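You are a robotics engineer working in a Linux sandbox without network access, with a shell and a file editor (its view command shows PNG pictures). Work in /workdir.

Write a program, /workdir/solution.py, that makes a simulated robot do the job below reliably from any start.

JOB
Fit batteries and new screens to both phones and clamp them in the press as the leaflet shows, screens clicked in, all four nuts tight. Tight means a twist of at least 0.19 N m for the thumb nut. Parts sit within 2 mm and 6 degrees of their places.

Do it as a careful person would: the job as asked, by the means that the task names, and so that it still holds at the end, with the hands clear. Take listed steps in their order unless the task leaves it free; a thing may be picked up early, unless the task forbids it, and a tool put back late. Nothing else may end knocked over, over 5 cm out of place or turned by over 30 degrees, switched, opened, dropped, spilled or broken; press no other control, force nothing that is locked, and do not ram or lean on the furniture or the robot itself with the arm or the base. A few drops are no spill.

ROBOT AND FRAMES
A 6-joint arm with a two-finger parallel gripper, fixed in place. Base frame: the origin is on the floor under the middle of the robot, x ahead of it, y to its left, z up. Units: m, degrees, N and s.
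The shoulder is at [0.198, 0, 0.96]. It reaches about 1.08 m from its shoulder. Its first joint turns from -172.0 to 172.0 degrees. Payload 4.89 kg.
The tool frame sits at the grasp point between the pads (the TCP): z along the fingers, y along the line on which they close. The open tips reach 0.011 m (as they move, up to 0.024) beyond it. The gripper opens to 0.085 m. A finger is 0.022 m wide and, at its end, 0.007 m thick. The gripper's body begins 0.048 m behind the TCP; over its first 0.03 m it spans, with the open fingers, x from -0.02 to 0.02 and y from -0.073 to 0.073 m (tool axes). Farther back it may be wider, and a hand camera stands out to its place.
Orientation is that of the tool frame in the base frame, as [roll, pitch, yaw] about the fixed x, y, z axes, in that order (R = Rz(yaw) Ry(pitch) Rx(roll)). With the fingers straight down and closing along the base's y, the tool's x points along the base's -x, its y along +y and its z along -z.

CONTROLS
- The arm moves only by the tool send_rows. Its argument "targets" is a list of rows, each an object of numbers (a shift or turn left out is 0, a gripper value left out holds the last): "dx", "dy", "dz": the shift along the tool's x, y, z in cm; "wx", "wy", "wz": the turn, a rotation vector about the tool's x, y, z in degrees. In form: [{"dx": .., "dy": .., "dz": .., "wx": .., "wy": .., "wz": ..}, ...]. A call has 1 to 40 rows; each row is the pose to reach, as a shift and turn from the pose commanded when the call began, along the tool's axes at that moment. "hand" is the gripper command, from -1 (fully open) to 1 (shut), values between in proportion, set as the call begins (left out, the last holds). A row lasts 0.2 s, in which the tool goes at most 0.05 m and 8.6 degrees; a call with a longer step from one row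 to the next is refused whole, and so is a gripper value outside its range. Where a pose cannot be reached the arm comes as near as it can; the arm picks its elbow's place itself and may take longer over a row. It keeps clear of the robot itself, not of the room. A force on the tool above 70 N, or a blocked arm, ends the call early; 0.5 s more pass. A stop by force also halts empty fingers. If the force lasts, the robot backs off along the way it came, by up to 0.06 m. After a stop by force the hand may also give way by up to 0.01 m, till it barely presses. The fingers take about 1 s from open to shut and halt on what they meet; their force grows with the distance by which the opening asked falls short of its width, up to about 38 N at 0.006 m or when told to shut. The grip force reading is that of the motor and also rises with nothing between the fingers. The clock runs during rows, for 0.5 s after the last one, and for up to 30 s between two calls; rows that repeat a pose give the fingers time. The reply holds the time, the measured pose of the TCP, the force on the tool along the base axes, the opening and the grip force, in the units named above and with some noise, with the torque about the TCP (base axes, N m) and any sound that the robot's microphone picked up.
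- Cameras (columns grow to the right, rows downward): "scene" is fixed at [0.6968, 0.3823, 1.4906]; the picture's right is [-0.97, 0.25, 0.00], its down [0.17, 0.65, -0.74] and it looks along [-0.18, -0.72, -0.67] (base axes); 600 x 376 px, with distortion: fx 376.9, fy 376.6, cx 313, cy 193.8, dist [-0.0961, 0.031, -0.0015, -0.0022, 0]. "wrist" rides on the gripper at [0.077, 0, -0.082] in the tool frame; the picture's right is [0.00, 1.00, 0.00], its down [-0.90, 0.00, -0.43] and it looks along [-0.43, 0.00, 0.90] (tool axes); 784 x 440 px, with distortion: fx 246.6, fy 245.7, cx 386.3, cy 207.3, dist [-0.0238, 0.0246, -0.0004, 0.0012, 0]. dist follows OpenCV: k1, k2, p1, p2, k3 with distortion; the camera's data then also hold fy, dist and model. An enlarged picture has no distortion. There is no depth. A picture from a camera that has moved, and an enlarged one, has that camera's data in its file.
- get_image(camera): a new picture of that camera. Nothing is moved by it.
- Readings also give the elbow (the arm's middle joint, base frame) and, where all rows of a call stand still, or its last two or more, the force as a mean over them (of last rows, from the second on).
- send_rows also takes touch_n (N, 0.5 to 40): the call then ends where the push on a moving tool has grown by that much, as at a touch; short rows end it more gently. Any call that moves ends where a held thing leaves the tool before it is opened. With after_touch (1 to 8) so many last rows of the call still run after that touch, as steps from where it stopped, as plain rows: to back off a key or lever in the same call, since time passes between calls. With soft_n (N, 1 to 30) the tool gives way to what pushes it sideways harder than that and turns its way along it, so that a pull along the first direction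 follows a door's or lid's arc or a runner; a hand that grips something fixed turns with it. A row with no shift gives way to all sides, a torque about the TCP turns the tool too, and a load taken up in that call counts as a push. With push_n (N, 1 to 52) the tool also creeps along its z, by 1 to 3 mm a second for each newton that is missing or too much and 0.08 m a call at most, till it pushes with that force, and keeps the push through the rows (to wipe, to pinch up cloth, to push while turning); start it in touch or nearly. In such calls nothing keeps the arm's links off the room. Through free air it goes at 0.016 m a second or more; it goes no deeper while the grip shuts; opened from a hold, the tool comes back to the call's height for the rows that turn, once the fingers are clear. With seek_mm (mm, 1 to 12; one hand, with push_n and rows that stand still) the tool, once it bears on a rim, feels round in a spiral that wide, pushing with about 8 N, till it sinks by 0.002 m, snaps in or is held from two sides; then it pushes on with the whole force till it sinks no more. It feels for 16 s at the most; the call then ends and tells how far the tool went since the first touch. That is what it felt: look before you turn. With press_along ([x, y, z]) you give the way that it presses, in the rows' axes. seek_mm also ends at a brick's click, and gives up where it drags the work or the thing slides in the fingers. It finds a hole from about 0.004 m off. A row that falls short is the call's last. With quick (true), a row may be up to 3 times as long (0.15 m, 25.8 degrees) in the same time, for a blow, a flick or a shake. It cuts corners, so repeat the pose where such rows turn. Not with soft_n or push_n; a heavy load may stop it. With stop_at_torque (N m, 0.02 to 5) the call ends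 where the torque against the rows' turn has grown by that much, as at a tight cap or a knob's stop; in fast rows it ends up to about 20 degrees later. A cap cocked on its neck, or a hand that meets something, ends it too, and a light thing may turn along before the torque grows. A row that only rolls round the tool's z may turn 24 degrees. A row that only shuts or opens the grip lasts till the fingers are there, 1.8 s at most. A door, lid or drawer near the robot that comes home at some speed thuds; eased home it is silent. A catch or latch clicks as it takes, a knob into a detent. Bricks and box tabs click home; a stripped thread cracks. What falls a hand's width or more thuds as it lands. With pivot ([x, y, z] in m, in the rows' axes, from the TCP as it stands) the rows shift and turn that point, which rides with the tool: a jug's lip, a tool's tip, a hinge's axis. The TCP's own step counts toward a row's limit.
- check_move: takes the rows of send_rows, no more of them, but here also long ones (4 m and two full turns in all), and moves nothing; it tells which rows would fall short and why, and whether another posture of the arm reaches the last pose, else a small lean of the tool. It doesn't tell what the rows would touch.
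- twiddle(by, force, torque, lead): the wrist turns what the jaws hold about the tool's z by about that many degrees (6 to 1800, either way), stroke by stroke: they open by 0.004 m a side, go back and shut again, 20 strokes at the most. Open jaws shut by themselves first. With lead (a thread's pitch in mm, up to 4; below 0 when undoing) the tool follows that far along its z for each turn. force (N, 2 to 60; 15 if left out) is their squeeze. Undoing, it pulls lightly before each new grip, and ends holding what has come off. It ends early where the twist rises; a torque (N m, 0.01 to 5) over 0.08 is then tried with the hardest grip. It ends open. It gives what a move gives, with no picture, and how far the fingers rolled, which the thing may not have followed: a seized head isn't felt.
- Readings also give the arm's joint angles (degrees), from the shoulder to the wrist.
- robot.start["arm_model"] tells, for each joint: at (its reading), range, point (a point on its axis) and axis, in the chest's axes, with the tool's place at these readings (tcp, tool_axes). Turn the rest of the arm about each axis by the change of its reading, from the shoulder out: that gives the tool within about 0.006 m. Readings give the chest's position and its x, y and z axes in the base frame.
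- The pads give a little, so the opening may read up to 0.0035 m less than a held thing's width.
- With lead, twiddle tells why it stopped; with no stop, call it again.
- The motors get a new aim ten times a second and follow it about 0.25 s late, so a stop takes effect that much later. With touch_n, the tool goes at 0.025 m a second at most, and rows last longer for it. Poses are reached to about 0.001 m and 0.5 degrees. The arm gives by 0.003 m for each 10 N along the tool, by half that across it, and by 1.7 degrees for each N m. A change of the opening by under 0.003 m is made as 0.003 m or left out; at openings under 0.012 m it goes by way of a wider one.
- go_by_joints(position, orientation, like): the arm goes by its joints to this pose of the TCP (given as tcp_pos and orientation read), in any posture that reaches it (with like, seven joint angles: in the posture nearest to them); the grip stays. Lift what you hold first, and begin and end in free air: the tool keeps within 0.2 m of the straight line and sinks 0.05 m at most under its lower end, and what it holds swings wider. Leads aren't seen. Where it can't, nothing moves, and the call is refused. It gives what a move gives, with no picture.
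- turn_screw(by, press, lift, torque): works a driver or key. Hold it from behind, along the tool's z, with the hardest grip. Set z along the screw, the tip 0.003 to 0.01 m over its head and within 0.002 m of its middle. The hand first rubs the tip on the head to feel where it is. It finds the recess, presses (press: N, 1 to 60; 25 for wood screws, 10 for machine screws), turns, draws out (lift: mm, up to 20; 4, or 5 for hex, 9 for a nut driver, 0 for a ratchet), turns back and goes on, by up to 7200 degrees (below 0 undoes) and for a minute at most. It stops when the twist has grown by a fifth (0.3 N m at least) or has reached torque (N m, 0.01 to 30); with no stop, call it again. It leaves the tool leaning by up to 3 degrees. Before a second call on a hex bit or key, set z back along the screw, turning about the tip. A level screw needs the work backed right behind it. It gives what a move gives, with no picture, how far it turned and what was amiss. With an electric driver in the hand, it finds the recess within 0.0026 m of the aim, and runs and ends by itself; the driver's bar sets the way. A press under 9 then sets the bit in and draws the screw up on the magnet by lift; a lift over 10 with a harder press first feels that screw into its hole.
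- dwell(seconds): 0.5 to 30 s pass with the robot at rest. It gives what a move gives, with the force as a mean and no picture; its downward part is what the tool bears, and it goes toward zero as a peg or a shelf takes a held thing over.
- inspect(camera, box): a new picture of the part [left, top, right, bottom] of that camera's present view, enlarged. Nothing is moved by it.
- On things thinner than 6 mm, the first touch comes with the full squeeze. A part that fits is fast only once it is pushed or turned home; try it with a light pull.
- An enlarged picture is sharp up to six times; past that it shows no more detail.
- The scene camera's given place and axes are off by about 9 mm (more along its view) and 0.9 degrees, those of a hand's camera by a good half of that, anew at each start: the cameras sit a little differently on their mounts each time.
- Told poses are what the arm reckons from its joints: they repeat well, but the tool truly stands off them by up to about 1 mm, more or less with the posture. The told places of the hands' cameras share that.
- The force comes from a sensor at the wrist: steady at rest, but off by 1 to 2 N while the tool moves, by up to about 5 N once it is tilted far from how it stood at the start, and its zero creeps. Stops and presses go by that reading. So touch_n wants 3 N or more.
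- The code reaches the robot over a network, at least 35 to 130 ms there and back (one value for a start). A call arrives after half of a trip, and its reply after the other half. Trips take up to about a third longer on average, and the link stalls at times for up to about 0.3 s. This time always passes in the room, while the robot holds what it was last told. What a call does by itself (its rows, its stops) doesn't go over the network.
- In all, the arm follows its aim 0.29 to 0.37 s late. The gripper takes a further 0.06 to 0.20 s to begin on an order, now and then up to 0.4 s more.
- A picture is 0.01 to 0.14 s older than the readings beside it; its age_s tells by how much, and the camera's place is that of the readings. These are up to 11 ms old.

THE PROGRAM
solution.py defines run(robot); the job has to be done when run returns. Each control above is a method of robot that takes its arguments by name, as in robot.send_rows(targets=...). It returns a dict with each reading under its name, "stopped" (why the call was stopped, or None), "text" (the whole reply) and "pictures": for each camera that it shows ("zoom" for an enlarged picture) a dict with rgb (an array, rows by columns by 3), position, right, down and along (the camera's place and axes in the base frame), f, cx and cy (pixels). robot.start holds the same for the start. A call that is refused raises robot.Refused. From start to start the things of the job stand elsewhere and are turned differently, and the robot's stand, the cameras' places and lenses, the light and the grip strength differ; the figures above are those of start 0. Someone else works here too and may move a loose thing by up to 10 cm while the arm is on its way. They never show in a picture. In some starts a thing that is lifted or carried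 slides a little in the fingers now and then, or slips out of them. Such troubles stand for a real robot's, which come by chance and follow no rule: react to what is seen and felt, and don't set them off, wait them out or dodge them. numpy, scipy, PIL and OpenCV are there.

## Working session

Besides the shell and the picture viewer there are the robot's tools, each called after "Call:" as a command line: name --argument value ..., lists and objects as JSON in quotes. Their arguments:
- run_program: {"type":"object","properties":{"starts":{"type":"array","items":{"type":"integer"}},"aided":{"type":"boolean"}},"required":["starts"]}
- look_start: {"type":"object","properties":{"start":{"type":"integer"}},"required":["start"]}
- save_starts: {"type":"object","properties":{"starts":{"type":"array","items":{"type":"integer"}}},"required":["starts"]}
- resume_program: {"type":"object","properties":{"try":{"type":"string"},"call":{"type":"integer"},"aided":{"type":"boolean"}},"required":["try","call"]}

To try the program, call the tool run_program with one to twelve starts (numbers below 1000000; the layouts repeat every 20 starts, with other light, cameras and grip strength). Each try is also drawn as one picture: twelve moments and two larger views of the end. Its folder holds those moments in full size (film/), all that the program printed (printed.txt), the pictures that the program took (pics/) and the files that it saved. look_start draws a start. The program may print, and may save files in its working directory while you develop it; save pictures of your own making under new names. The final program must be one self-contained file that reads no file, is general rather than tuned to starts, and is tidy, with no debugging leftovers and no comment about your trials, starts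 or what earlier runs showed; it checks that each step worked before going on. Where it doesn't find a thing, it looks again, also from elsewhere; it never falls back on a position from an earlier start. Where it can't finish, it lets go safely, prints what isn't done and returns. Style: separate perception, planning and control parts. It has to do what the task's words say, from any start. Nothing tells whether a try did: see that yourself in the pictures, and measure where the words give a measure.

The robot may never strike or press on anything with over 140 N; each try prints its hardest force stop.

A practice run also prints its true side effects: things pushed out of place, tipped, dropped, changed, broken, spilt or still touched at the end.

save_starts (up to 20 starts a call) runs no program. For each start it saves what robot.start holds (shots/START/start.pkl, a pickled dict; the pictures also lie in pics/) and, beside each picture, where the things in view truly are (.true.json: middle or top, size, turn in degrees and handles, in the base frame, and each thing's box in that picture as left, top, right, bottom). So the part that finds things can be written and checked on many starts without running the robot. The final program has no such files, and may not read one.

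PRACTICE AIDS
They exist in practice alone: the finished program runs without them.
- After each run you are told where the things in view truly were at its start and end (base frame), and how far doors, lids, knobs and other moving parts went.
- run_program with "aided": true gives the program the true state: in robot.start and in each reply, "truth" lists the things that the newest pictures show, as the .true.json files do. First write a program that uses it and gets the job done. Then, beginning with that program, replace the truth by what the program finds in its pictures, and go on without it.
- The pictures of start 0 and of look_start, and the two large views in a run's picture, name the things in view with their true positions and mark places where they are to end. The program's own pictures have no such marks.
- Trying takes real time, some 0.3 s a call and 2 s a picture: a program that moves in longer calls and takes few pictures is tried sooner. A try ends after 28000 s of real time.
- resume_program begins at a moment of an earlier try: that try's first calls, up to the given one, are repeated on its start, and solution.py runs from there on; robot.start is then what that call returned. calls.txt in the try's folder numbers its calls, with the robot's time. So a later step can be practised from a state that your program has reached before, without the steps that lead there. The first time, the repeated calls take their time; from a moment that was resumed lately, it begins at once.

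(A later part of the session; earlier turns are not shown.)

View /workdir/tmp/a.png

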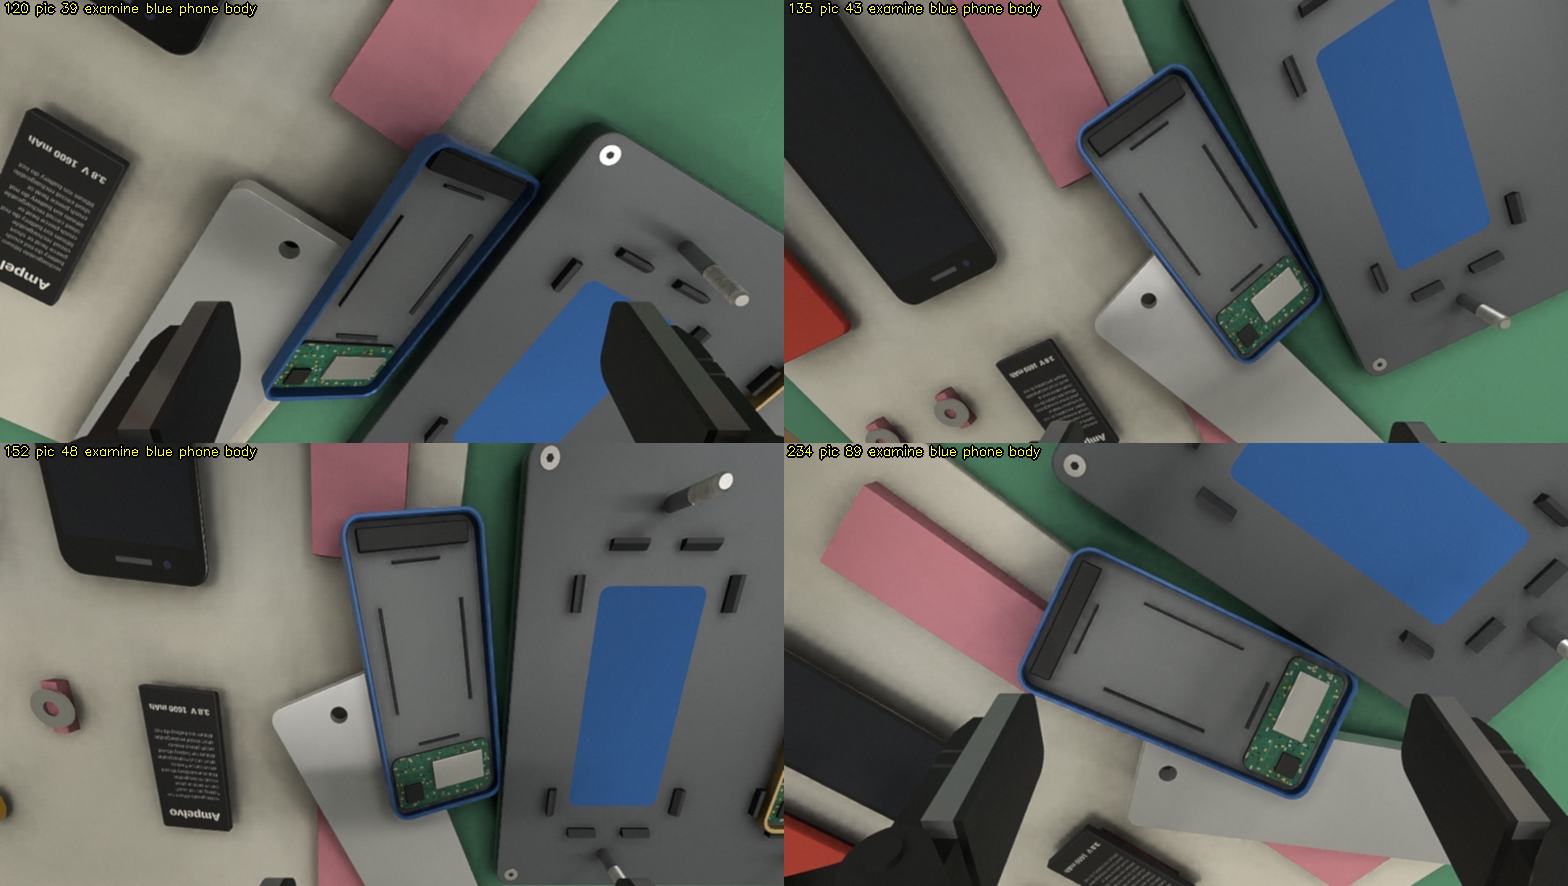

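```bash
cd /workdir; ls; wc -l src/*.py; cat src/d_planning.py
```

```text
build.sh
mont.py
pics
runs
shots
solution.py
src
start0
tmp
trace.txt
  104 src/a_geometry.py
  309 src/b_models.py
  403 src/c_perception.py
  350 src/d_planning.py
  331 src/e_control.py
  285 src/f_job.py
 1782 total
# ======================================================================================
# Planning
# ======================================================================================

class Reach:
    """Tells from the lengths of the arm's links which tool poses it can take with its elbow still bent."""
    MARGIN = 14.0

    def __init__(self, start):
        model = start["arm_model"]
        points, axes = 1000 * np.array(model["point"]), np.array(model["axis"])
        self.hub = 1000 * np.array(start["chest position"]) + points[0]
        self.sideways = (points[5] - points[0]) @ axes[1]
        self.stretch = sum(length(np.cross(points[b] - points[a], axes[1])) for a, b in ((1, 3), (3, 4)))
        self.wrist = abs((points[6] - points[5]) @ axes[5])
        self.hand = abs((1000 * np.array(model["tcp"]) - points[5]) @ axes[6])

    def allows(self, pose):
        wrist = pose.p - self.hand * pose.R[:, 2] - self.hub
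        bearing = np.arctan2(wrist[1], wrist[0]) - np.arcsin(self.sideways / max(length(wrist[:2]), 200.0))
        normal = np.array([-np.sin(bearing), np.cos(bearing), 0])
        forearm_end = wrist - self.wrist * unit(np.cross(pose.R[:, 2], normal))
        return length(np.cross(forearm_end, normal)) < self.stretch - self.MARGIN


class Solid:
    """A convex obstacle: a box in the frame `pose`, which one more plane may cut."""

    def __init__(self, pose, xs, ys, zs, cut=None):
        self.frame, self.corners = pose.inverse(), pose @ box_corners(xs, ys, zs)
        self.normals = np.r_[np.eye(3), -np.eye(3), [cut] if cut else np.zeros((0, 3))]
        self.limits = np.array([max(xs), max(ys), max(zs), -min(xs), -min(ys), -min(zs)] + [0] * bool(cut))

    @staticmethod
    def of(part, pose):
        x, y, z = part.corners()[-1]
        return Solid(pose, (-x, x), (-y, y), (0, z))

    def distances(self, points):
        return ((self.frame @ points) @ self.normals.T - self.limits).max(axis=-1)


def clearance(tool, spheres, solids):
    """The least distance of the solids from spheres (rows of x, y, z and radius) in the tool's frame."""
    centres = tool @ spheres[:, :3]
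    return min((solid.distances(centres) - spheres[:, 3]).min() for solid in solids)


def overhang(tool, spheres):
    """How far spheres in the tool's frame reach under the TCP."""
    return (spheres[:, 3] - spheres[:, :3] @ tool.R[2]).max()


def whole_hand(gap, load=np.zeros((0, 3))):
    """Spheres for the hand with its fingers and the points of what it holds."""
    return np.r_[hand_spheres(gap), np.pad(np.r_[finger_points(gap), load], ((0, 0), (0, 1)))]


class Bench:
    """What is known of the things on the bench."""
    FAR = 2000.0

    def __init__(self, press):
        self.press, self.leaflet = press, None
        self.loose = []         # sightings of parts that are still to be fitted
        self.done = []          # steps

    @property
    def heading(self):
        """The tool's heading for work at the press."""
        return self.press.yaw + 270

    def seat(self, step):
        return self.press @ Pose(step.place)

    def fingertips_at(self, point, swing=0.0):
        """The upright tool pose with the shut fingertips at a point of the press's frame."""
        return self.press @ Pose(np.add(point, (0, 0, tip_reach(0))), pointing_down(270 + swing))

    def is_loose(self, seen):
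        """Whether a sighting is of something else than a part that is fitted, or drawn on the leaflet."""
        offsets = [self.seat(step).p - seen.pose.p for step in self.done if seen.part in SHAPES[step.part]]
        drawn = min(solid.distances(seen.pose.p[None])[0] for solid in self.tall_solids()) < -12
        return not drawn and all(length(offset[:2]) > 0.3 * seen.part.size[0] for offset in offsets)

    def is_stray(self, seen):
        """Whether a sighting is of a loose part that has not been seen there before."""
        return self.is_loose(seen) and not any(seen.is_at(other) for other in self.loose if other.is_sure)

    def miss(self, step, seen):
        """How a part lies against its place; None unless it is so near that it need not be lifted again."""
        miss, limit = self.seat(step).inverse() @ seen.pose, 6 if step.on_stud else 24
        aligned = miss.tilt < min(limit + 4, 16) and (abs(miss.yaw) < limit or not step.part.symmetry)
        return miss if seen.part is step.part and aligned and length(miss.p[:2]) < limit and abs(miss.p[2]) < 10 else None

    def note(self, sightings):
        self.loose = distinct(self.loose + [seen for seen in sightings if self.is_loose(seen)])

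    def forget(self, seen):
        self.loose = [other for other in self.loose if not seen.is_at(other)]

    def low_solids(self):
        """The press, and the parts on and beside it."""
        x, y = PRESS_SIZE[0] / 2, PRESS_SIZE[1] / 2
        solids = [Solid(self.press, (-x, x), (-y, y), (MAT_LEVEL, 0))]
        solids += [Solid(self.press @ Pose((*stud, 0)), (-3, 3), (-3, 3), (0, STUD_HEIGHT)) for stud in STUDS]
        solids += [Solid(self.press @ Pose((bay, 0, 0)), np.multiply(xs, side), np.multiply(ys, end), zs)
                   for bay, side, end, (xs, ys, zs) in product(BAYS, (-1, 1), (-1, 1), GUIDES)]
        solids += [Solid.of(step.part, self.seat(step)) for step in self.done]
        return solids + [Solid.of(seen.part, seen.pose) for seen in self.loose if seen.is_sure]

    def tall_solids(self):
        """The walls, the next workplace and the leaflet."""
        far, slope = self.FAR, np.radians(LEAFLET_SLOPE)
        solids = [Solid(self.press, (BENCH_END, far), (-far, far), (-far, far)),
                  Solid(self.press, (-far, far), (BENCH_BACK, far), (-far, far)),
                  Solid(self.press, (-far, NEIGHBOUR[0]), (NEIGHBOUR[1], far), (-far, 250))]
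        if self.leaflet is not None:
            solids.append(Solid(self.leaflet, (-LEAFLET_WIDTH / 2 - 3, LEAFLET_WIDTH / 2 + 3), (-3, 300),
                                (-40, LEAFLET_HEIGHT * np.sin(slope) + 5), cut=(0, -np.sin(slope), np.cos(slope))))
        return solids


class Relief:
    """The height of everything round a part, apart from the part itself."""
    CELL, RADIUS = 1.0, 260.0

    def __init__(self, bench, seen, view):
        self.frame, solids = bench.press.inverse(), bench.low_solids()
        self.corner = (self.frame @ seen.pose.p - self.RADIUS) * (1, 1, 0)
        rows, columns = np.indices((int(2 * self.RADIUS / self.CELL),) * 2)
        own = seen.pose @ seen.part.corners()
        levels = ground_levels(view, bench.press, self.corner + self.CELL * np.dstack([columns, rows, 0 * rows]),
                               [own] + [solid.corners for solid in solids])
        self.heights = np.maximum(levels + bench.press.p[2], min(bench.press.p[2] + MAT_LEVEL, own[:, 2].min()))
        for solid in solids:
            covered = cv2.fillConvexPoly(np.zeros(rows.shape, np.uint8), cv2.convexHull(self.cells(solid.corners)), 1) > 0
            self.heights[covered] = np.maximum(self.heights[covered], solid.corners[:, 2].max())

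    def cells(self, points):
        return ((self.frame @ points - self.corner)[:, :2] / self.CELL).round().astype(np.int32)

    def depths(self, points):
        """How far each point lies under the surface."""
        columns, rows = self.cells(points).clip(0, len(self.heights) - 1).T
        return self.heights[rows, columns] - points[:, 2]


def bite(part, pose, tool):
    """By how much the fingertips of a tool that has closed on a part pass its middle, more than they need to."""
    tips = tool @ (0, 0, tip_reach(part.size[0]))
    middle = pose @ (0, (pose.inverse() @ tips)[1] if part.is_slab else 0, part.size[2] / 2)
    return (tips - middle) @ tool.R[:, 2] - part.bite


@dataclass
class Grasp:
    tool: Pose
    part: Pose                          # with its x axis along the line on which the fingers close
    opening: float
    lean: float                         # of the tool against the part
    pinch: bool = False                 # with the corners of the fingertips, pressed on the ground
    way_in: np.ndarray = None           # the last stretch of the approach, from where the fingers can touch nothing


class Planner:
    """Chooses where the tool goes: within reach, and clear of the press, the leaflet and the surroundings."""
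    LEEWAY = 1.0                # how far the relief may be wrong
    SKIM = 16.0                 # how high over the press's face a load clears any loose part
    OVERTURN = (55, -35)        # leans that are a quarter turn apart, with the camera still off the bench

    def __init__(self, reach, camera, bench):
        self.reach, self.camera, self.bench = reach, camera, bench
        self.failed = []        # tool poses of grasps that came to nothing

    def failures_at(self, seen):
        return sum(length((tool.p - seen.pose.p)[:2]) < seen.part.size[1] / 2 + 15 for tool in self.failed)

    def is_awkward(self, seen, attempt):
        """Whether a flat part had better be dragged than grasped."""
        if seen.part is WASHER:
            return self.failures_at(seen) >= 4 or (seen.pose.tilt > 12 and attempt % 4 > 0)
        return self.failures_at(seen) >= 2

    def viewpoint(self, target, distance, swing, lean, slant):
        """A tool pose from which the camera sees the target: as asked for, or else as nearly so as can be."""
        tall, low, hand = self.bench.tall_solids(), self.bench.low_solids(), whole_hand(FULL_GAP)
        changes = product(range(-90, 91, 15), range(-45, 41, 5))
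        for more_swing, more_lean in sorted(changes, key=lambda change: abs(change[0]) + 5 * abs(change[1])):
            tool = self.camera.stand_to_see(target, self.bench.heading + swing + more_swing, lean + more_lean, slant, distance)
            sight = np.linspace(target, (tool @ self.camera.mount).p, 12)[1:]
            if (abs(swing + more_swing) <= 90 and self.reach.allows(tool) and clearance(tool, hand, tall + low) > 12
                    and min(solid.distances(sight).min() for solid in tall) > 5):
                return tool
        return None

    def grasp(self, seen, relief, overturn=False):
        """The best way to take a part, or to take it so that it can be given a quarter turn; None if there is none."""
        options = []
        for cost, grasp in [*self.grips(seen, overturn), *(self.pinches(seen) if seen.part is WASHER else ())]:
            off_heading = abs(wrap(grasp.tool.yaw - self.bench.heading))
            if off_heading < 125:
                options.append((cost + 0.02 * off_heading + 0.15 * (abs(grasp.lean) + grasp.tool.tilt), grasp))
        best, least, solids = None, np.inf, (self.bench.low_solids(), self.bench.tall_solids())
        for cost, grasp in sorted(options, key=lambda option: option[0]):
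            if cost >= least:
                break
            cost += self.fit_grasp(grasp, seen, relief, *solids)
            if cost < least:
                best, least = grasp, cost
        return best

    def grips(self, seen, overturn):
        """The grasps with the part deep between the fingers, each with a cost."""
        part, (width, extent, height) = seen.part, seen.part.size
        swings = range(-180, 180, 15) if part.symmetry == 0 else (0,) if part.is_slab else (0, 180)
        attitudes = product(swings, self.OVERTURN if overturn else range(-30, 31, 5))
        if overturn and part is LYING_NUT:
            attitudes = zip(swings, self.OVERTURN)
        elif part is WASHER and seen.pose.tilt > 5:
            attitudes = product(swings, range(-60, 61, 10))
        shifts = np.linspace(-1, 1, 9) * min(extent / 2 - 10, 52) if part.is_slab else (0, -3, 3, -6, 6)
        for (swing, lean), shift, spare in product(attitudes, shifts, (12, 7, 4)):
            R = pointing_down(270 + swing, lean)
            tips = turn("z", swing) @ (0, shift, height / 2) + R[:, 2] * (height / 2 - part.tips)
            tool = seen.pose @ Pose(tips - R[:, 2] * tip_reach(width), R)
            facing = seen.pose @ Pose.level((0, 0, 0), 0 if part.symmetry else swing)
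            yield 12 * abs(shift) / extent + 0.25 * (12 - spare), Grasp(tool, facing, width + spare, lean)

    def pinches(self, seen):
        """The grasps for a thin disc that lies flat, each with a cost."""
        opening = seen.part.size[0] + 6
        for swing, lean in product(range(-180, 180, 15), (-15, 15, -28, 28)):
            R = pointing_down(270 + swing, lean)
            tool = seen.pose @ Pose(-R @ (11.5 * np.sign(-R[2, 0]), 0, tip_reach(opening)), R)
            facing = seen.pose @ Pose.level((0, 0, 0), swing)
            yield 6 - 5 * self.failures_at(seen), Grasp(tool, facing, opening, lean, pinch=True)

    def fit_grasp(self, grasp, seen, relief, low, tall):
        """Raise a grasp until the fingers are free; return what is to be said against it, as a cost."""
        (width, _, height), across = seen.part.size, grasp.tool.R[:, 1]
        up = unit((0, 0, 1) - across * across[2])
        sweep = np.concatenate([finger_points(gap) for gap in (grasp.opening + 2, width + 3, width)])
        sweep[:, 0] *= 1.1
        lift = 0.0
        for _ in range(2):
            lift += max(0.0, relief.depths(grasp.tool.shifted(lift * up) @ sweep).max() - self.LEEWAY) / up[2]
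        tool = grasp.tool = grasp.tool.shifted(lift * up)
        centred = seen.part.is_slab or abs((tool.inverse() @ seen.pose @ (0, 0, height / 2))[0]) < 9
        if not (lift < 1.5 if grasp.pinch else centred and bite(seen.part, seen.pose, tool) > -0.05 * height):
            return np.inf
        if not (self.reach.allows(tool) and self.reach.allows(tool.raised(90))):
            return np.inf
        near = clearance(tool, hand_spheres(grasp.opening), low)
        far = clearance(tool, whole_hand(grasp.opening), tall)
        if min(near, far) < 2:
            return np.inf
        over_part = ((seen.pose @ seen.part.edges.points) @ up).max() - ((tool @ sweep) @ up).min()
        grasp.way_in = up * (max(over_part, relief.depths(tool @ (sweep * (1.4, 1.3, 1))).max()) + 4)
        tried = sum(length((tool.inverse() @ failed).twist()) < 9 for failed in self.failed)
        return 0.8 * lift + 0.5 * max(0, 6 - near) + 0.7 * max(0, 15 - far) + 10 * tried

    def drag(self, seen, relief, stuck):
        """The shift that is likely to lay a flat part level and free it for the fingers: up its support, or else away."""
        pose, (width, extent, _) = seen.pose, seen.part.size
        underside = pose @ patch((3 - width / 2, width / 2 - 3), (3 - extent / 2, extent / 2 - 3), 0, 24)
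        if seen.part.is_slab and pose.tilt > 4 and not stuck:
            uphill, upper_edge = -20 * unit(pose.R[:, 2] * (1, 1, 0)), underside[np.argsort(-underside[:, 2])[:48]]
            if relief.depths(upper_edge + uphill).max() < 1.5:
                return uphill
        level = Pose.level(pose.p, pose.yaw).at_height(underside[:, 2].min())
        room = level @ patch((-width / 2 - 14, width / 2 + 14), (-25, 25), 0, 14)
        spheres, tall = np.array([(0, 0, 0, extent / 2 + 5), (0, 0, 80, 80)]), self.bench.tall_solids()

        def is_free(shift):
            on_bench = (self.bench.press.inverse() @ (pose.p + shift))[1] > BENCH_FRONT + 60
            clear = clearance(pose.shifted(shift), spheres, tall) > 0
            return on_bench and clear and relief.depths(underside + shift).max() < 2.5

        directions = [turn("z", self.bench.press.yaw + angle)[:, 0] for angle in range(0, 360, 15)]
        shifts = [shift for direction in directions for shift in takewhile(is_free, np.outer(range(4, 200, 4), direction))]
        return min(shifts, key=lambda shift: np.mean(relief.depths(room + shift) > 2.5) + 0.001 * length(shift), default=None)

    def parking(self, load, lean):
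        """A tool pose with this lean that holds a load (points in the tool's frame) just over free mat."""
        solids, best, most = self.bench.low_solids(), None, 3.0
        room = np.r_[hand_spheres(60), np.pad(load, ((0, 0), (0, 1)), constant_values=18)]
        for x, swing in product((0, -40, 40, -80, 80), (-90, 90)):
            tool = Pose(R=pointing_down(self.bench.heading + swing, lean))
            tool = tool.shifted(self.bench.press @ (x, -165, 0) - tool @ load.mean(axis=0))
            tool = tool.at_height(self.bench.press.p[2] + MAT_LEVEL + 5 + overhang(tool, whole_hand(SHUT, load)))
            free = min(clearance(tool, room, solids), 25) - 0.02 * abs(x)
            if self.reach.allows(tool) and free > most:
                best, most = tool, free
        return best

    def travel_height(self, tool):
        """The height at which the hand passes over all that is on the press."""
        nuts_on = any(step.part is NUT for step in self.bench.done)
        return self.bench.press.p[2] + (56 if nuts_on else 44) + overhang(tool, whole_hand(SHUT))

    def route(self, start, goal):
        """Poses that lead from start to goal, over the press and round the front of the leaflet."""
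        bench, height = self.bench, max(self.travel_height(pose) for pose in (start, goal))

        def way_out(pose):
            poses = [pose.at_height(max(pose.p[2], height))]
            if bench.leaflet is not None:
                depth = (bench.leaflet.inverse() @ pose.p)[1] + 70 - 0.55 * (poses[0].p[2] - height)
                if depth > 0:
                    poses.append(poses[0].shifted(-depth * bench.leaflet.R[:, 1]))
            return poses

        if length((goal.p - start.p)[:2]) < 6 and length((start.inverse() @ goal).twist()[3:]) < 6:
            return [goal]
        out, back = way_out(start), way_out(goal)[::-1]
        if abs(wrap(start.yaw - bench.heading) - wrap(goal.yaw - bench.heading)) > 140:
            out.append(Pose((out[-1].p + back[0].p) / 2, pointing_down(bench.heading)))
        return without_repeats([start] + out + back + [goal])

    def low_route(self, start, goal, spheres):
        """Closely spaced poses that bring a load over a goal, at heights from which it would not fall far."""
        press = self.bench.press
        x, y, _ = press.inverse() @ goal.p
        gates = [Pose(press @ gate, goal.R) for gate in ((-150, y, 0), (150, y, 0), (x, -140, 0))]
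        ways = [self.route(start, goal)] + [self.route(start, gate) + [goal] for gate in gates]
        poses, _ = min((self.skim([start] + way, spheres) for way in ways), key=lambda result: np.sum(result[1] + 6))
        return between(start, poses[0], 12, 8) + poses[2::2] + poses[-1:]

    def skim(self, corners, spheres):
        """Poses along a way, each just high enough for the spheres; and how far each had to be lifted over something."""
        flat = corners[:1] + without_repeats([corner.at_height(corners[0].p[2]) for corner in corners])
        poses = flat[:1] + [pose for a, b in zip(flat, flat[1:]) for pose in between(a, b, 10, 3.5)]
        poses = [pose.at_height(self.bench.press.p[2] + self.SKIM + overhang(pose, spheres)) for pose in poses]
        solids, lifts = self.bench.low_solids() + self.bench.tall_solids(), np.zeros(len(poses))
        centres, blocked = np.array([pose @ spheres[:, :3] for pose in poses]), np.arange(len(poses))
        while len(blocked) and lifts.max() < 40:
            raised = centres[blocked] + (0, 0, lifts.max())
            blocked = blocked[np.min([solid.distances(raised) - spheres[:, 3] for solid in solids], axis=(0, 2)) < 10]
            lifts[blocked] += 4
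        apart = abs(np.subtract.outer(*[np.arange(len(poses))] * 2))
        lifts = (lifts - 8 * np.maximum(apart - 2, 0)).max(axis=1)
        return [pose.raised(lift) for pose, lift in zip(poses, lifts)], lifts


def without_repeats(poses):
    """The poses that follow the first, less those that repeat the one before."""
    return [b for a, b in zip(poses, poses[1:]) if length((a.inverse() @ b).twist()) > 0.5]
```

```bash
cd /workdir; cat src/f_job.py
```

```text
# ======================================================================================
# Looking round
# ======================================================================================

def look_for_press(arm, camera):
    mat = find_mat(arm.robot)
    bearing = np.degrees(np.arctan2(*(arm.aim.p if mat is None else mat)[1::-1]))
    arm.move(arm.aim.at_height(max(arm.aim.p[2], BENCH_HEIGHT + 320)), gap=FULL_GAP)
    for swing in (0, -25, 25, -50, 50, -80, 80):
        outwards = turn("z", bearing + swing)[:, 0]
        arm.move(Pose(560 * outwards + (0, 0, BENCH_HEIGHT + 340), pointing_down(bearing + swing + 180, 8)))
        press = find_press(camera.shoot(), (*(650 * outwards[:2]), BENCH_HEIGHT), 450)
        if press is not None:
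            return Pose.level(press.p, press.yaw)
    raise Trouble("the press was not found")


class Scout:
    """Takes the camera round the bench."""
    WIDE = [(x, y, 390, 0) for x, y in ((-330, -90), (-330, 140), (0, 100), (330, 140), (330, -90), (0, -100))]
    CLOSE = [(x, y, 290, 25) for x, ys in ((-440, (-130, 60, 250)), (-220, (250, 60, -130)), (0, (-130, 60)),
                                           (220, (-130, 60, 250)), (440, (250, 60, -130))) for y in ys]

    def __init__(self, hand):
        self.hand, self.arm, self.camera, self.bench = hand, hand.arm, hand.camera, hand.bench

    def look_for_leaflet(self):
        for x, lean in ((0, -35), (-80, -27), (80, -27)):
            self.arm.move(self.camera.stand_to_see(self.bench.press @ (x, 220, 70), self.bench.heading, lean, 13, 400))
            self.bench.leaflet = find_leaflet(self.camera.shoot(), self.bench.press)
            if self.bench.leaflet is not None:
                return
        self.bench.leaflet = self.bench.press @ Pose((0, 140, MAT_LEVEL))      # as near as there is room for it

    def calibrate(self):
        """Look at the press from many places and feel its height, to find where it is and where the camera sits."""
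        bench, matches = self.bench, []

        def observe(*stations):
            for x, y, z, swing in stations:
                self.hand.go(bench.fingertips_at((x, y, z), swing), gap=FULL_GAP)
                view = self.camera.shoot(bench.press @ box_corners((-90, 90), (-65, 65), [0]))
                seen = find_press(view, bench.press.p, 130)
                if seen:
                    matches.append(Matches(view, LABELS, seen, 1.0))
            if len(matches) < 4:
                raise Trouble("the press could not be seen well enough")
            bench.press = self.camera.calibrate(matches, bench.press)

        observe((0, 0, 220, 0), (0, 0, 220, -90), (0, 0, 90, -90), (0, 0, 90, 90), (0, 0, 220, 90), (0, -60, 150, 0))
        bench.press = bench.press.raised(self.hand.feel((0, 0), 0.0, doubt=20.0))
        observe((0, 0, 60, 0), (-52, 60, 45, 0), (52, 60, 45, 0), (52, 0, 45, 0), (-52, 0, 45, 0))

    def look(self, target, distance, points, swing, lean, slant):
        """A picture of the points, from a distance to the target; None if there is no place to take it from."""
        tool = self.hand.planner.viewpoint(target, distance, swing, lean, slant)
        if tool is None or not self.hand.go(tool, gap=FULL_GAP):
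            return None
        return self.camera.shoot(points)

    def look_down_on(self, part, pose, margin, swing=0.0, more_slant=0.0):
        """A picture of a part at a pose and a margin round it, taken with the tool upright if that can be."""
        distance = 135 + 0.35 * part.size[1] + 0.6 * max(margin, 25)
        slant = max(0.0, np.degrees(np.arctan2(part.size[1] / 2 + margin, distance)) - 15) + more_slant
        return self.look(pose @ (0, 0, part.size[2]), distance, pose @ part.corners(margin), swing, 0, slant)

    def scan(self, parts, centre, distance, swing, levels=(-5,)):
        """Look over the bench round a point and note the parts of these kinds."""
        press, half = self.bench.press, 0.46 * distance
        ends = Pose.level(centre, press.yaw + swing) @ box_corners([0], (-half, half), [0])
        view = self.look(centre, distance, ends, swing, 13, 13)
        for level in levels if view else ():
            self.bench.note(search(view, parts, centre, 1.7 * half, press.p[2] + level, press.yaw))
        if view and parts == (NUT,):
            self.bench.note([Sighting(NUT, Pose.level(spot, press.yaw).raised(-10), 0.5, view)
                             for spot in brass_spots(view, press.p[2])])

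    def survey(self, parts, stations, enough=lambda: False):
        for x, y, distance, swing in stations:
            if not enough():
                self.scan(parts, self.bench.press @ (x, y, 0), distance, swing)

    def examine(self, part, pose, margin, levels, swing, wanted):
        """Look from two places for a part round a pose, at these levels over it."""
        views = [view for slant in (0, 25) if (view := self.look_down_on(part, pose, margin, swing, slant))]
        if not views:
            return None
        return study(views, SHAPES[part], pose.p, part.size[1] / 2 + margin, pose.p[2] + np.array(levels),
                     self.bench.press.yaw, wanted)

    def inspect(self, step):
        """The part of this step at its place; None if it isn't seen there."""
        part, seat = step.part, self.bench.seat(step)
        view = self.look_down_on(part, seat, 12)
        seen = view and recognise([view], part, seat, (2, 2, 0.5, 0.5, 0.5, 2), least=0.7)
        return seen or self.examine(part, seat, 25, (0,), 30, self.bench.is_loose)

    def locate(self, step, attempt, place):
        """A loose part for this step, seen from close by, or None. After a first attempt it is sought round `place`."""
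        bench, part, swing = self.bench, step.part, (0, 30, -30, 0, 55, -55)[attempt % 6]
        spot = Pose.level(place, bench.press.yaw).at_height(bench.press.p[2])

        def rumours():
            return [seen for seen in bench.loose if seen.part in SHAPES[part]]

        def follow(rumour):
            bench.forget(rumour)
            seen = self.examine(part, rumour.pose, 25, (0,), swing, bench.is_loose)
            if seen:
                bench.forget(seen)
            return seen

        if attempt:
            stray = self.examine(part, spot, 90, (-10, 4, 20), swing, bench.is_stray)
            if stray and (seen := follow(stray)):
                return seen
            self.scan((part,), spot.p, 330, 0, levels=(MAT_LEVEL, RIB_LEVEL, 14))
        for stations in (self.WIDE, self.CLOSE, self.WIDE, ()):
            while rumours():
                seen = follow(min(rumours(), key=lambda seen: length(seen.pose.p - spot.p) + 400 * (not seen.is_sure)))
                if seen:
                    return seen
            self.survey((part,), stations, enough=lambda: any(seen.is_sure for seen in rumours()))
        return None


# ======================================================================================
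# The job
# ======================================================================================

class Job:
    ATTEMPTS = 12
    PAIRS = (STEPS[-4:-2], STEPS[-2:])      # the nuts of each plate

    def __init__(self, robot):
        self.robot, self.arm = robot, Arm(robot)
        self.camera = Camera(robot, self.arm)
        self.bench = self.planner = self.hand = self.scout = self.spanner = None
        self.to_do = [f"fit the {step}" for step in STEPS] + [f"tighten the {step}" for step in STEPS[-4:]]

    def set_up(self):
        self.bench = Bench(look_for_press(self.arm, self.camera))
        self.planner = Planner(Reach(self.robot.start), self.camera, self.bench)
        self.hand = Hand(self.arm, self.camera, self.planner)
        self.scout, self.spanner = Scout(self.hand), Spanner(self.hand)
        self.scout.look_for_leaflet()
        self.scout.calibrate()
        self.scout.survey(PARTS, Scout.WIDE)

    def assemble(self):
        for step in STEPS:
            self.fit_part(step)
            self.bench.done.append(step)
            self.to_do.pop(0)

    def fit_part(self, step):
        placed, before, place, searches = False, None, self.bench.seat(step).p, 0
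        for attempt in range(self.ATTEMPTS):
            seen = self.scout.locate(step, attempt, place)
            if seen is None:
                searches += 1
                if searches == 3:
                    raise Trouble(f"no {step.part.name} was found")
                continue
            fell_into_place = not placed and self.bench.miss(step, seen) is not None
            unmoved = before is not None and length(seen.pose.p - before.pose.p) < 4
            placed, before = fell_into_place or self.bring(step, seen, attempt, unmoved), seen
            if placed and self.settle(step):
                return
            place = self.bench.seat(step).p if placed else self.arm.pose.p
        raise Trouble(f"the {step} could not be fitted")

    def bring(self, step, seen, attempt, unmoved):
        """Take a part to its place, or else make it lie better for the next attempt; tell whether it was placed."""
        planner, relief = self.planner, Relief(self.bench, seen, seen.view)
        overturn = seen.part is not step.part and planner.grasp(seen, relief, overturn=True)
        grasp = overturn or planner.grasp(seen, relief)
        if step.part is not NUT and (grasp is None or planner.is_awkward(seen, attempt)):
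            self.free(seen, stuck=unmoved and not planner.failures_at(seen))
            return False
        hold = grasp and self.hand.take(seen, grasp, confirm=not unmoved and abs(grasp.lean) <= 30)
        if not hold:
            return False
        if seen.part is step.part and abs(grasp.lean) <= 30 and self.hand.place(step, hold):
            return True
        if self.arm.holds:
            self.hand.set_down(hold, sum(planner.OVERTURN) - grasp.lean if overturn else np.clip(grasp.lean, -35, 55))
        return False

    def free(self, seen, stuck):
        """Drag a flat part to where the fingers can get at it; `stuck` if the last drag did not move it."""
        view = self.scout.look_down_on(seen.part, seen.pose, 130) or seen.view
        shift = self.planner.drag(seen, Relief(self.bench, seen, view), stuck)
        self.planner.failed.clear()
        if shift is not None:
            self.hand.drag(seen, seen.pose.shifted(shift))

    def settle(self, step):
        """Check by eye and by touch that a part is home, and ease it in if it nearly is; tell whether it is."""
        part, rubbed = step.part, False
        for _ in range(5):
            seen = self.scout.inspect(step)
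            miss = self.bench.miss(step, seen) if seen else Pose() if step.on_stud else None
            if miss is None:
                return False
            if not step.on_stud and (length(miss.p[:2]) > step.tolerance or abs(miss.yaw) > 2.5):
                self.hand.drag(seen, self.bench.seat(step))
            elif part in SCREENS:
                return self.hand.click(step.place[0], step.probe[1])
            elif -0.8 < (error := self.hand.feel(*step.probe)) < (0.35 if step.may_catch and not rubbed else 0.7):
                return True
            elif error > 0 and step.may_catch:
                self.hand.feel(*step.probe, rub=2.0)
                rubbed = True
            elif abs(error) > 1.3:
                return False
        return False

    def clamp(self):
        for bay, pair in zip(BAYS, self.PAIRS):
            for _ in range(3):
                self.hand.click(bay, NUT_SEAT - WASHER.size[2])
                self.run_down(pair)
                leader = self.tighten(pair)
                if self.hand.is_latched(bay):
                    break
                self.ease_off(pair, leader)
            else:
                raise Trouble("a screen keeps popping out under its plate")
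            del self.to_do[:2]

    def run_down(self, pair):
        """Spin both nuts of a plate down to the same height, a little short of tight."""
        facets_per_mm, plays = 360 / FACET / THREAD_PITCH, [pair[0].place[2] - NUT_SEAT] * 2
        for _ in range(5):
            plays = [self.spanner.play(step, play) for step, play in zip(pair, plays)]
            if abs(plays[0] - plays[1]) > 0.35:
                plays = [np.median([play] + [self.spanner.play(step, play) for _ in range(2)]) for step, play in zip(pair, plays)]
            if abs(plays[0] - plays[1]) <= 0.35:
                plays = [np.mean(plays)] * 2
            goal = 1.6 if max(plays) > 2.5 else 0.6
            for step, play in zip(pair, plays):
                self.spanner.spin(step, play, max(0, round((play - goal) * facets_per_mm)))
            if goal < 1:
                return
            plays = [goal] * 2
        raise Trouble(f"the {pair[int(np.argmax(plays))]} or its fellow does not run down")

    def tighten(self, pair):
        """Nip both nuts by turns, the looser one first, until neither gives; return the one that was tight first."""
        turned, proof, k, leader = [FACET, FACET], [0, 0], 0, None
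        for _ in range(70):
            turned[k], twist = self.spanner.nip(pair[k])
            leader = leader or (pair[k] if turned[k] < FACET else None)
            if turned[k] < 4:
                proof[k] += 3 if twist > PROOF_TORQUE else 1
                k = 1 - k if proof[1 - k] < 3 else k
            else:
                proof = [0, 0]
                k = 1 - k if turned[1 - k] >= turned[k] else k
            if min(proof) >= 3:
                return leader
        raise Trouble(f"the {pair[k]} does not get tight")

    def ease_off(self, pair, leader):
        """Loosen a plate that has come down askew."""
        for step in pair:
            self.spanner.spin(step, 0.0, -18 if step is leader else -14)

    def withdraw(self):
        """Let go of what is held and take the hand clear."""
        if self.hand is not None:
            self.hand.let_go()
            self.hand.go(self.bench.fingertips_at((0, -40, 170)), gap=FULL_GAP)


def run(robot):
    job = Job(robot)
    try:
        job.set_up()
        job.assemble()
        job.clamp()
    except (Trouble, robot.Refused) as trouble:
        print(f"Stopped: {trouble}. Still to do: {'; '.join(job.to_do)}.")
    job.withdraw()
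```

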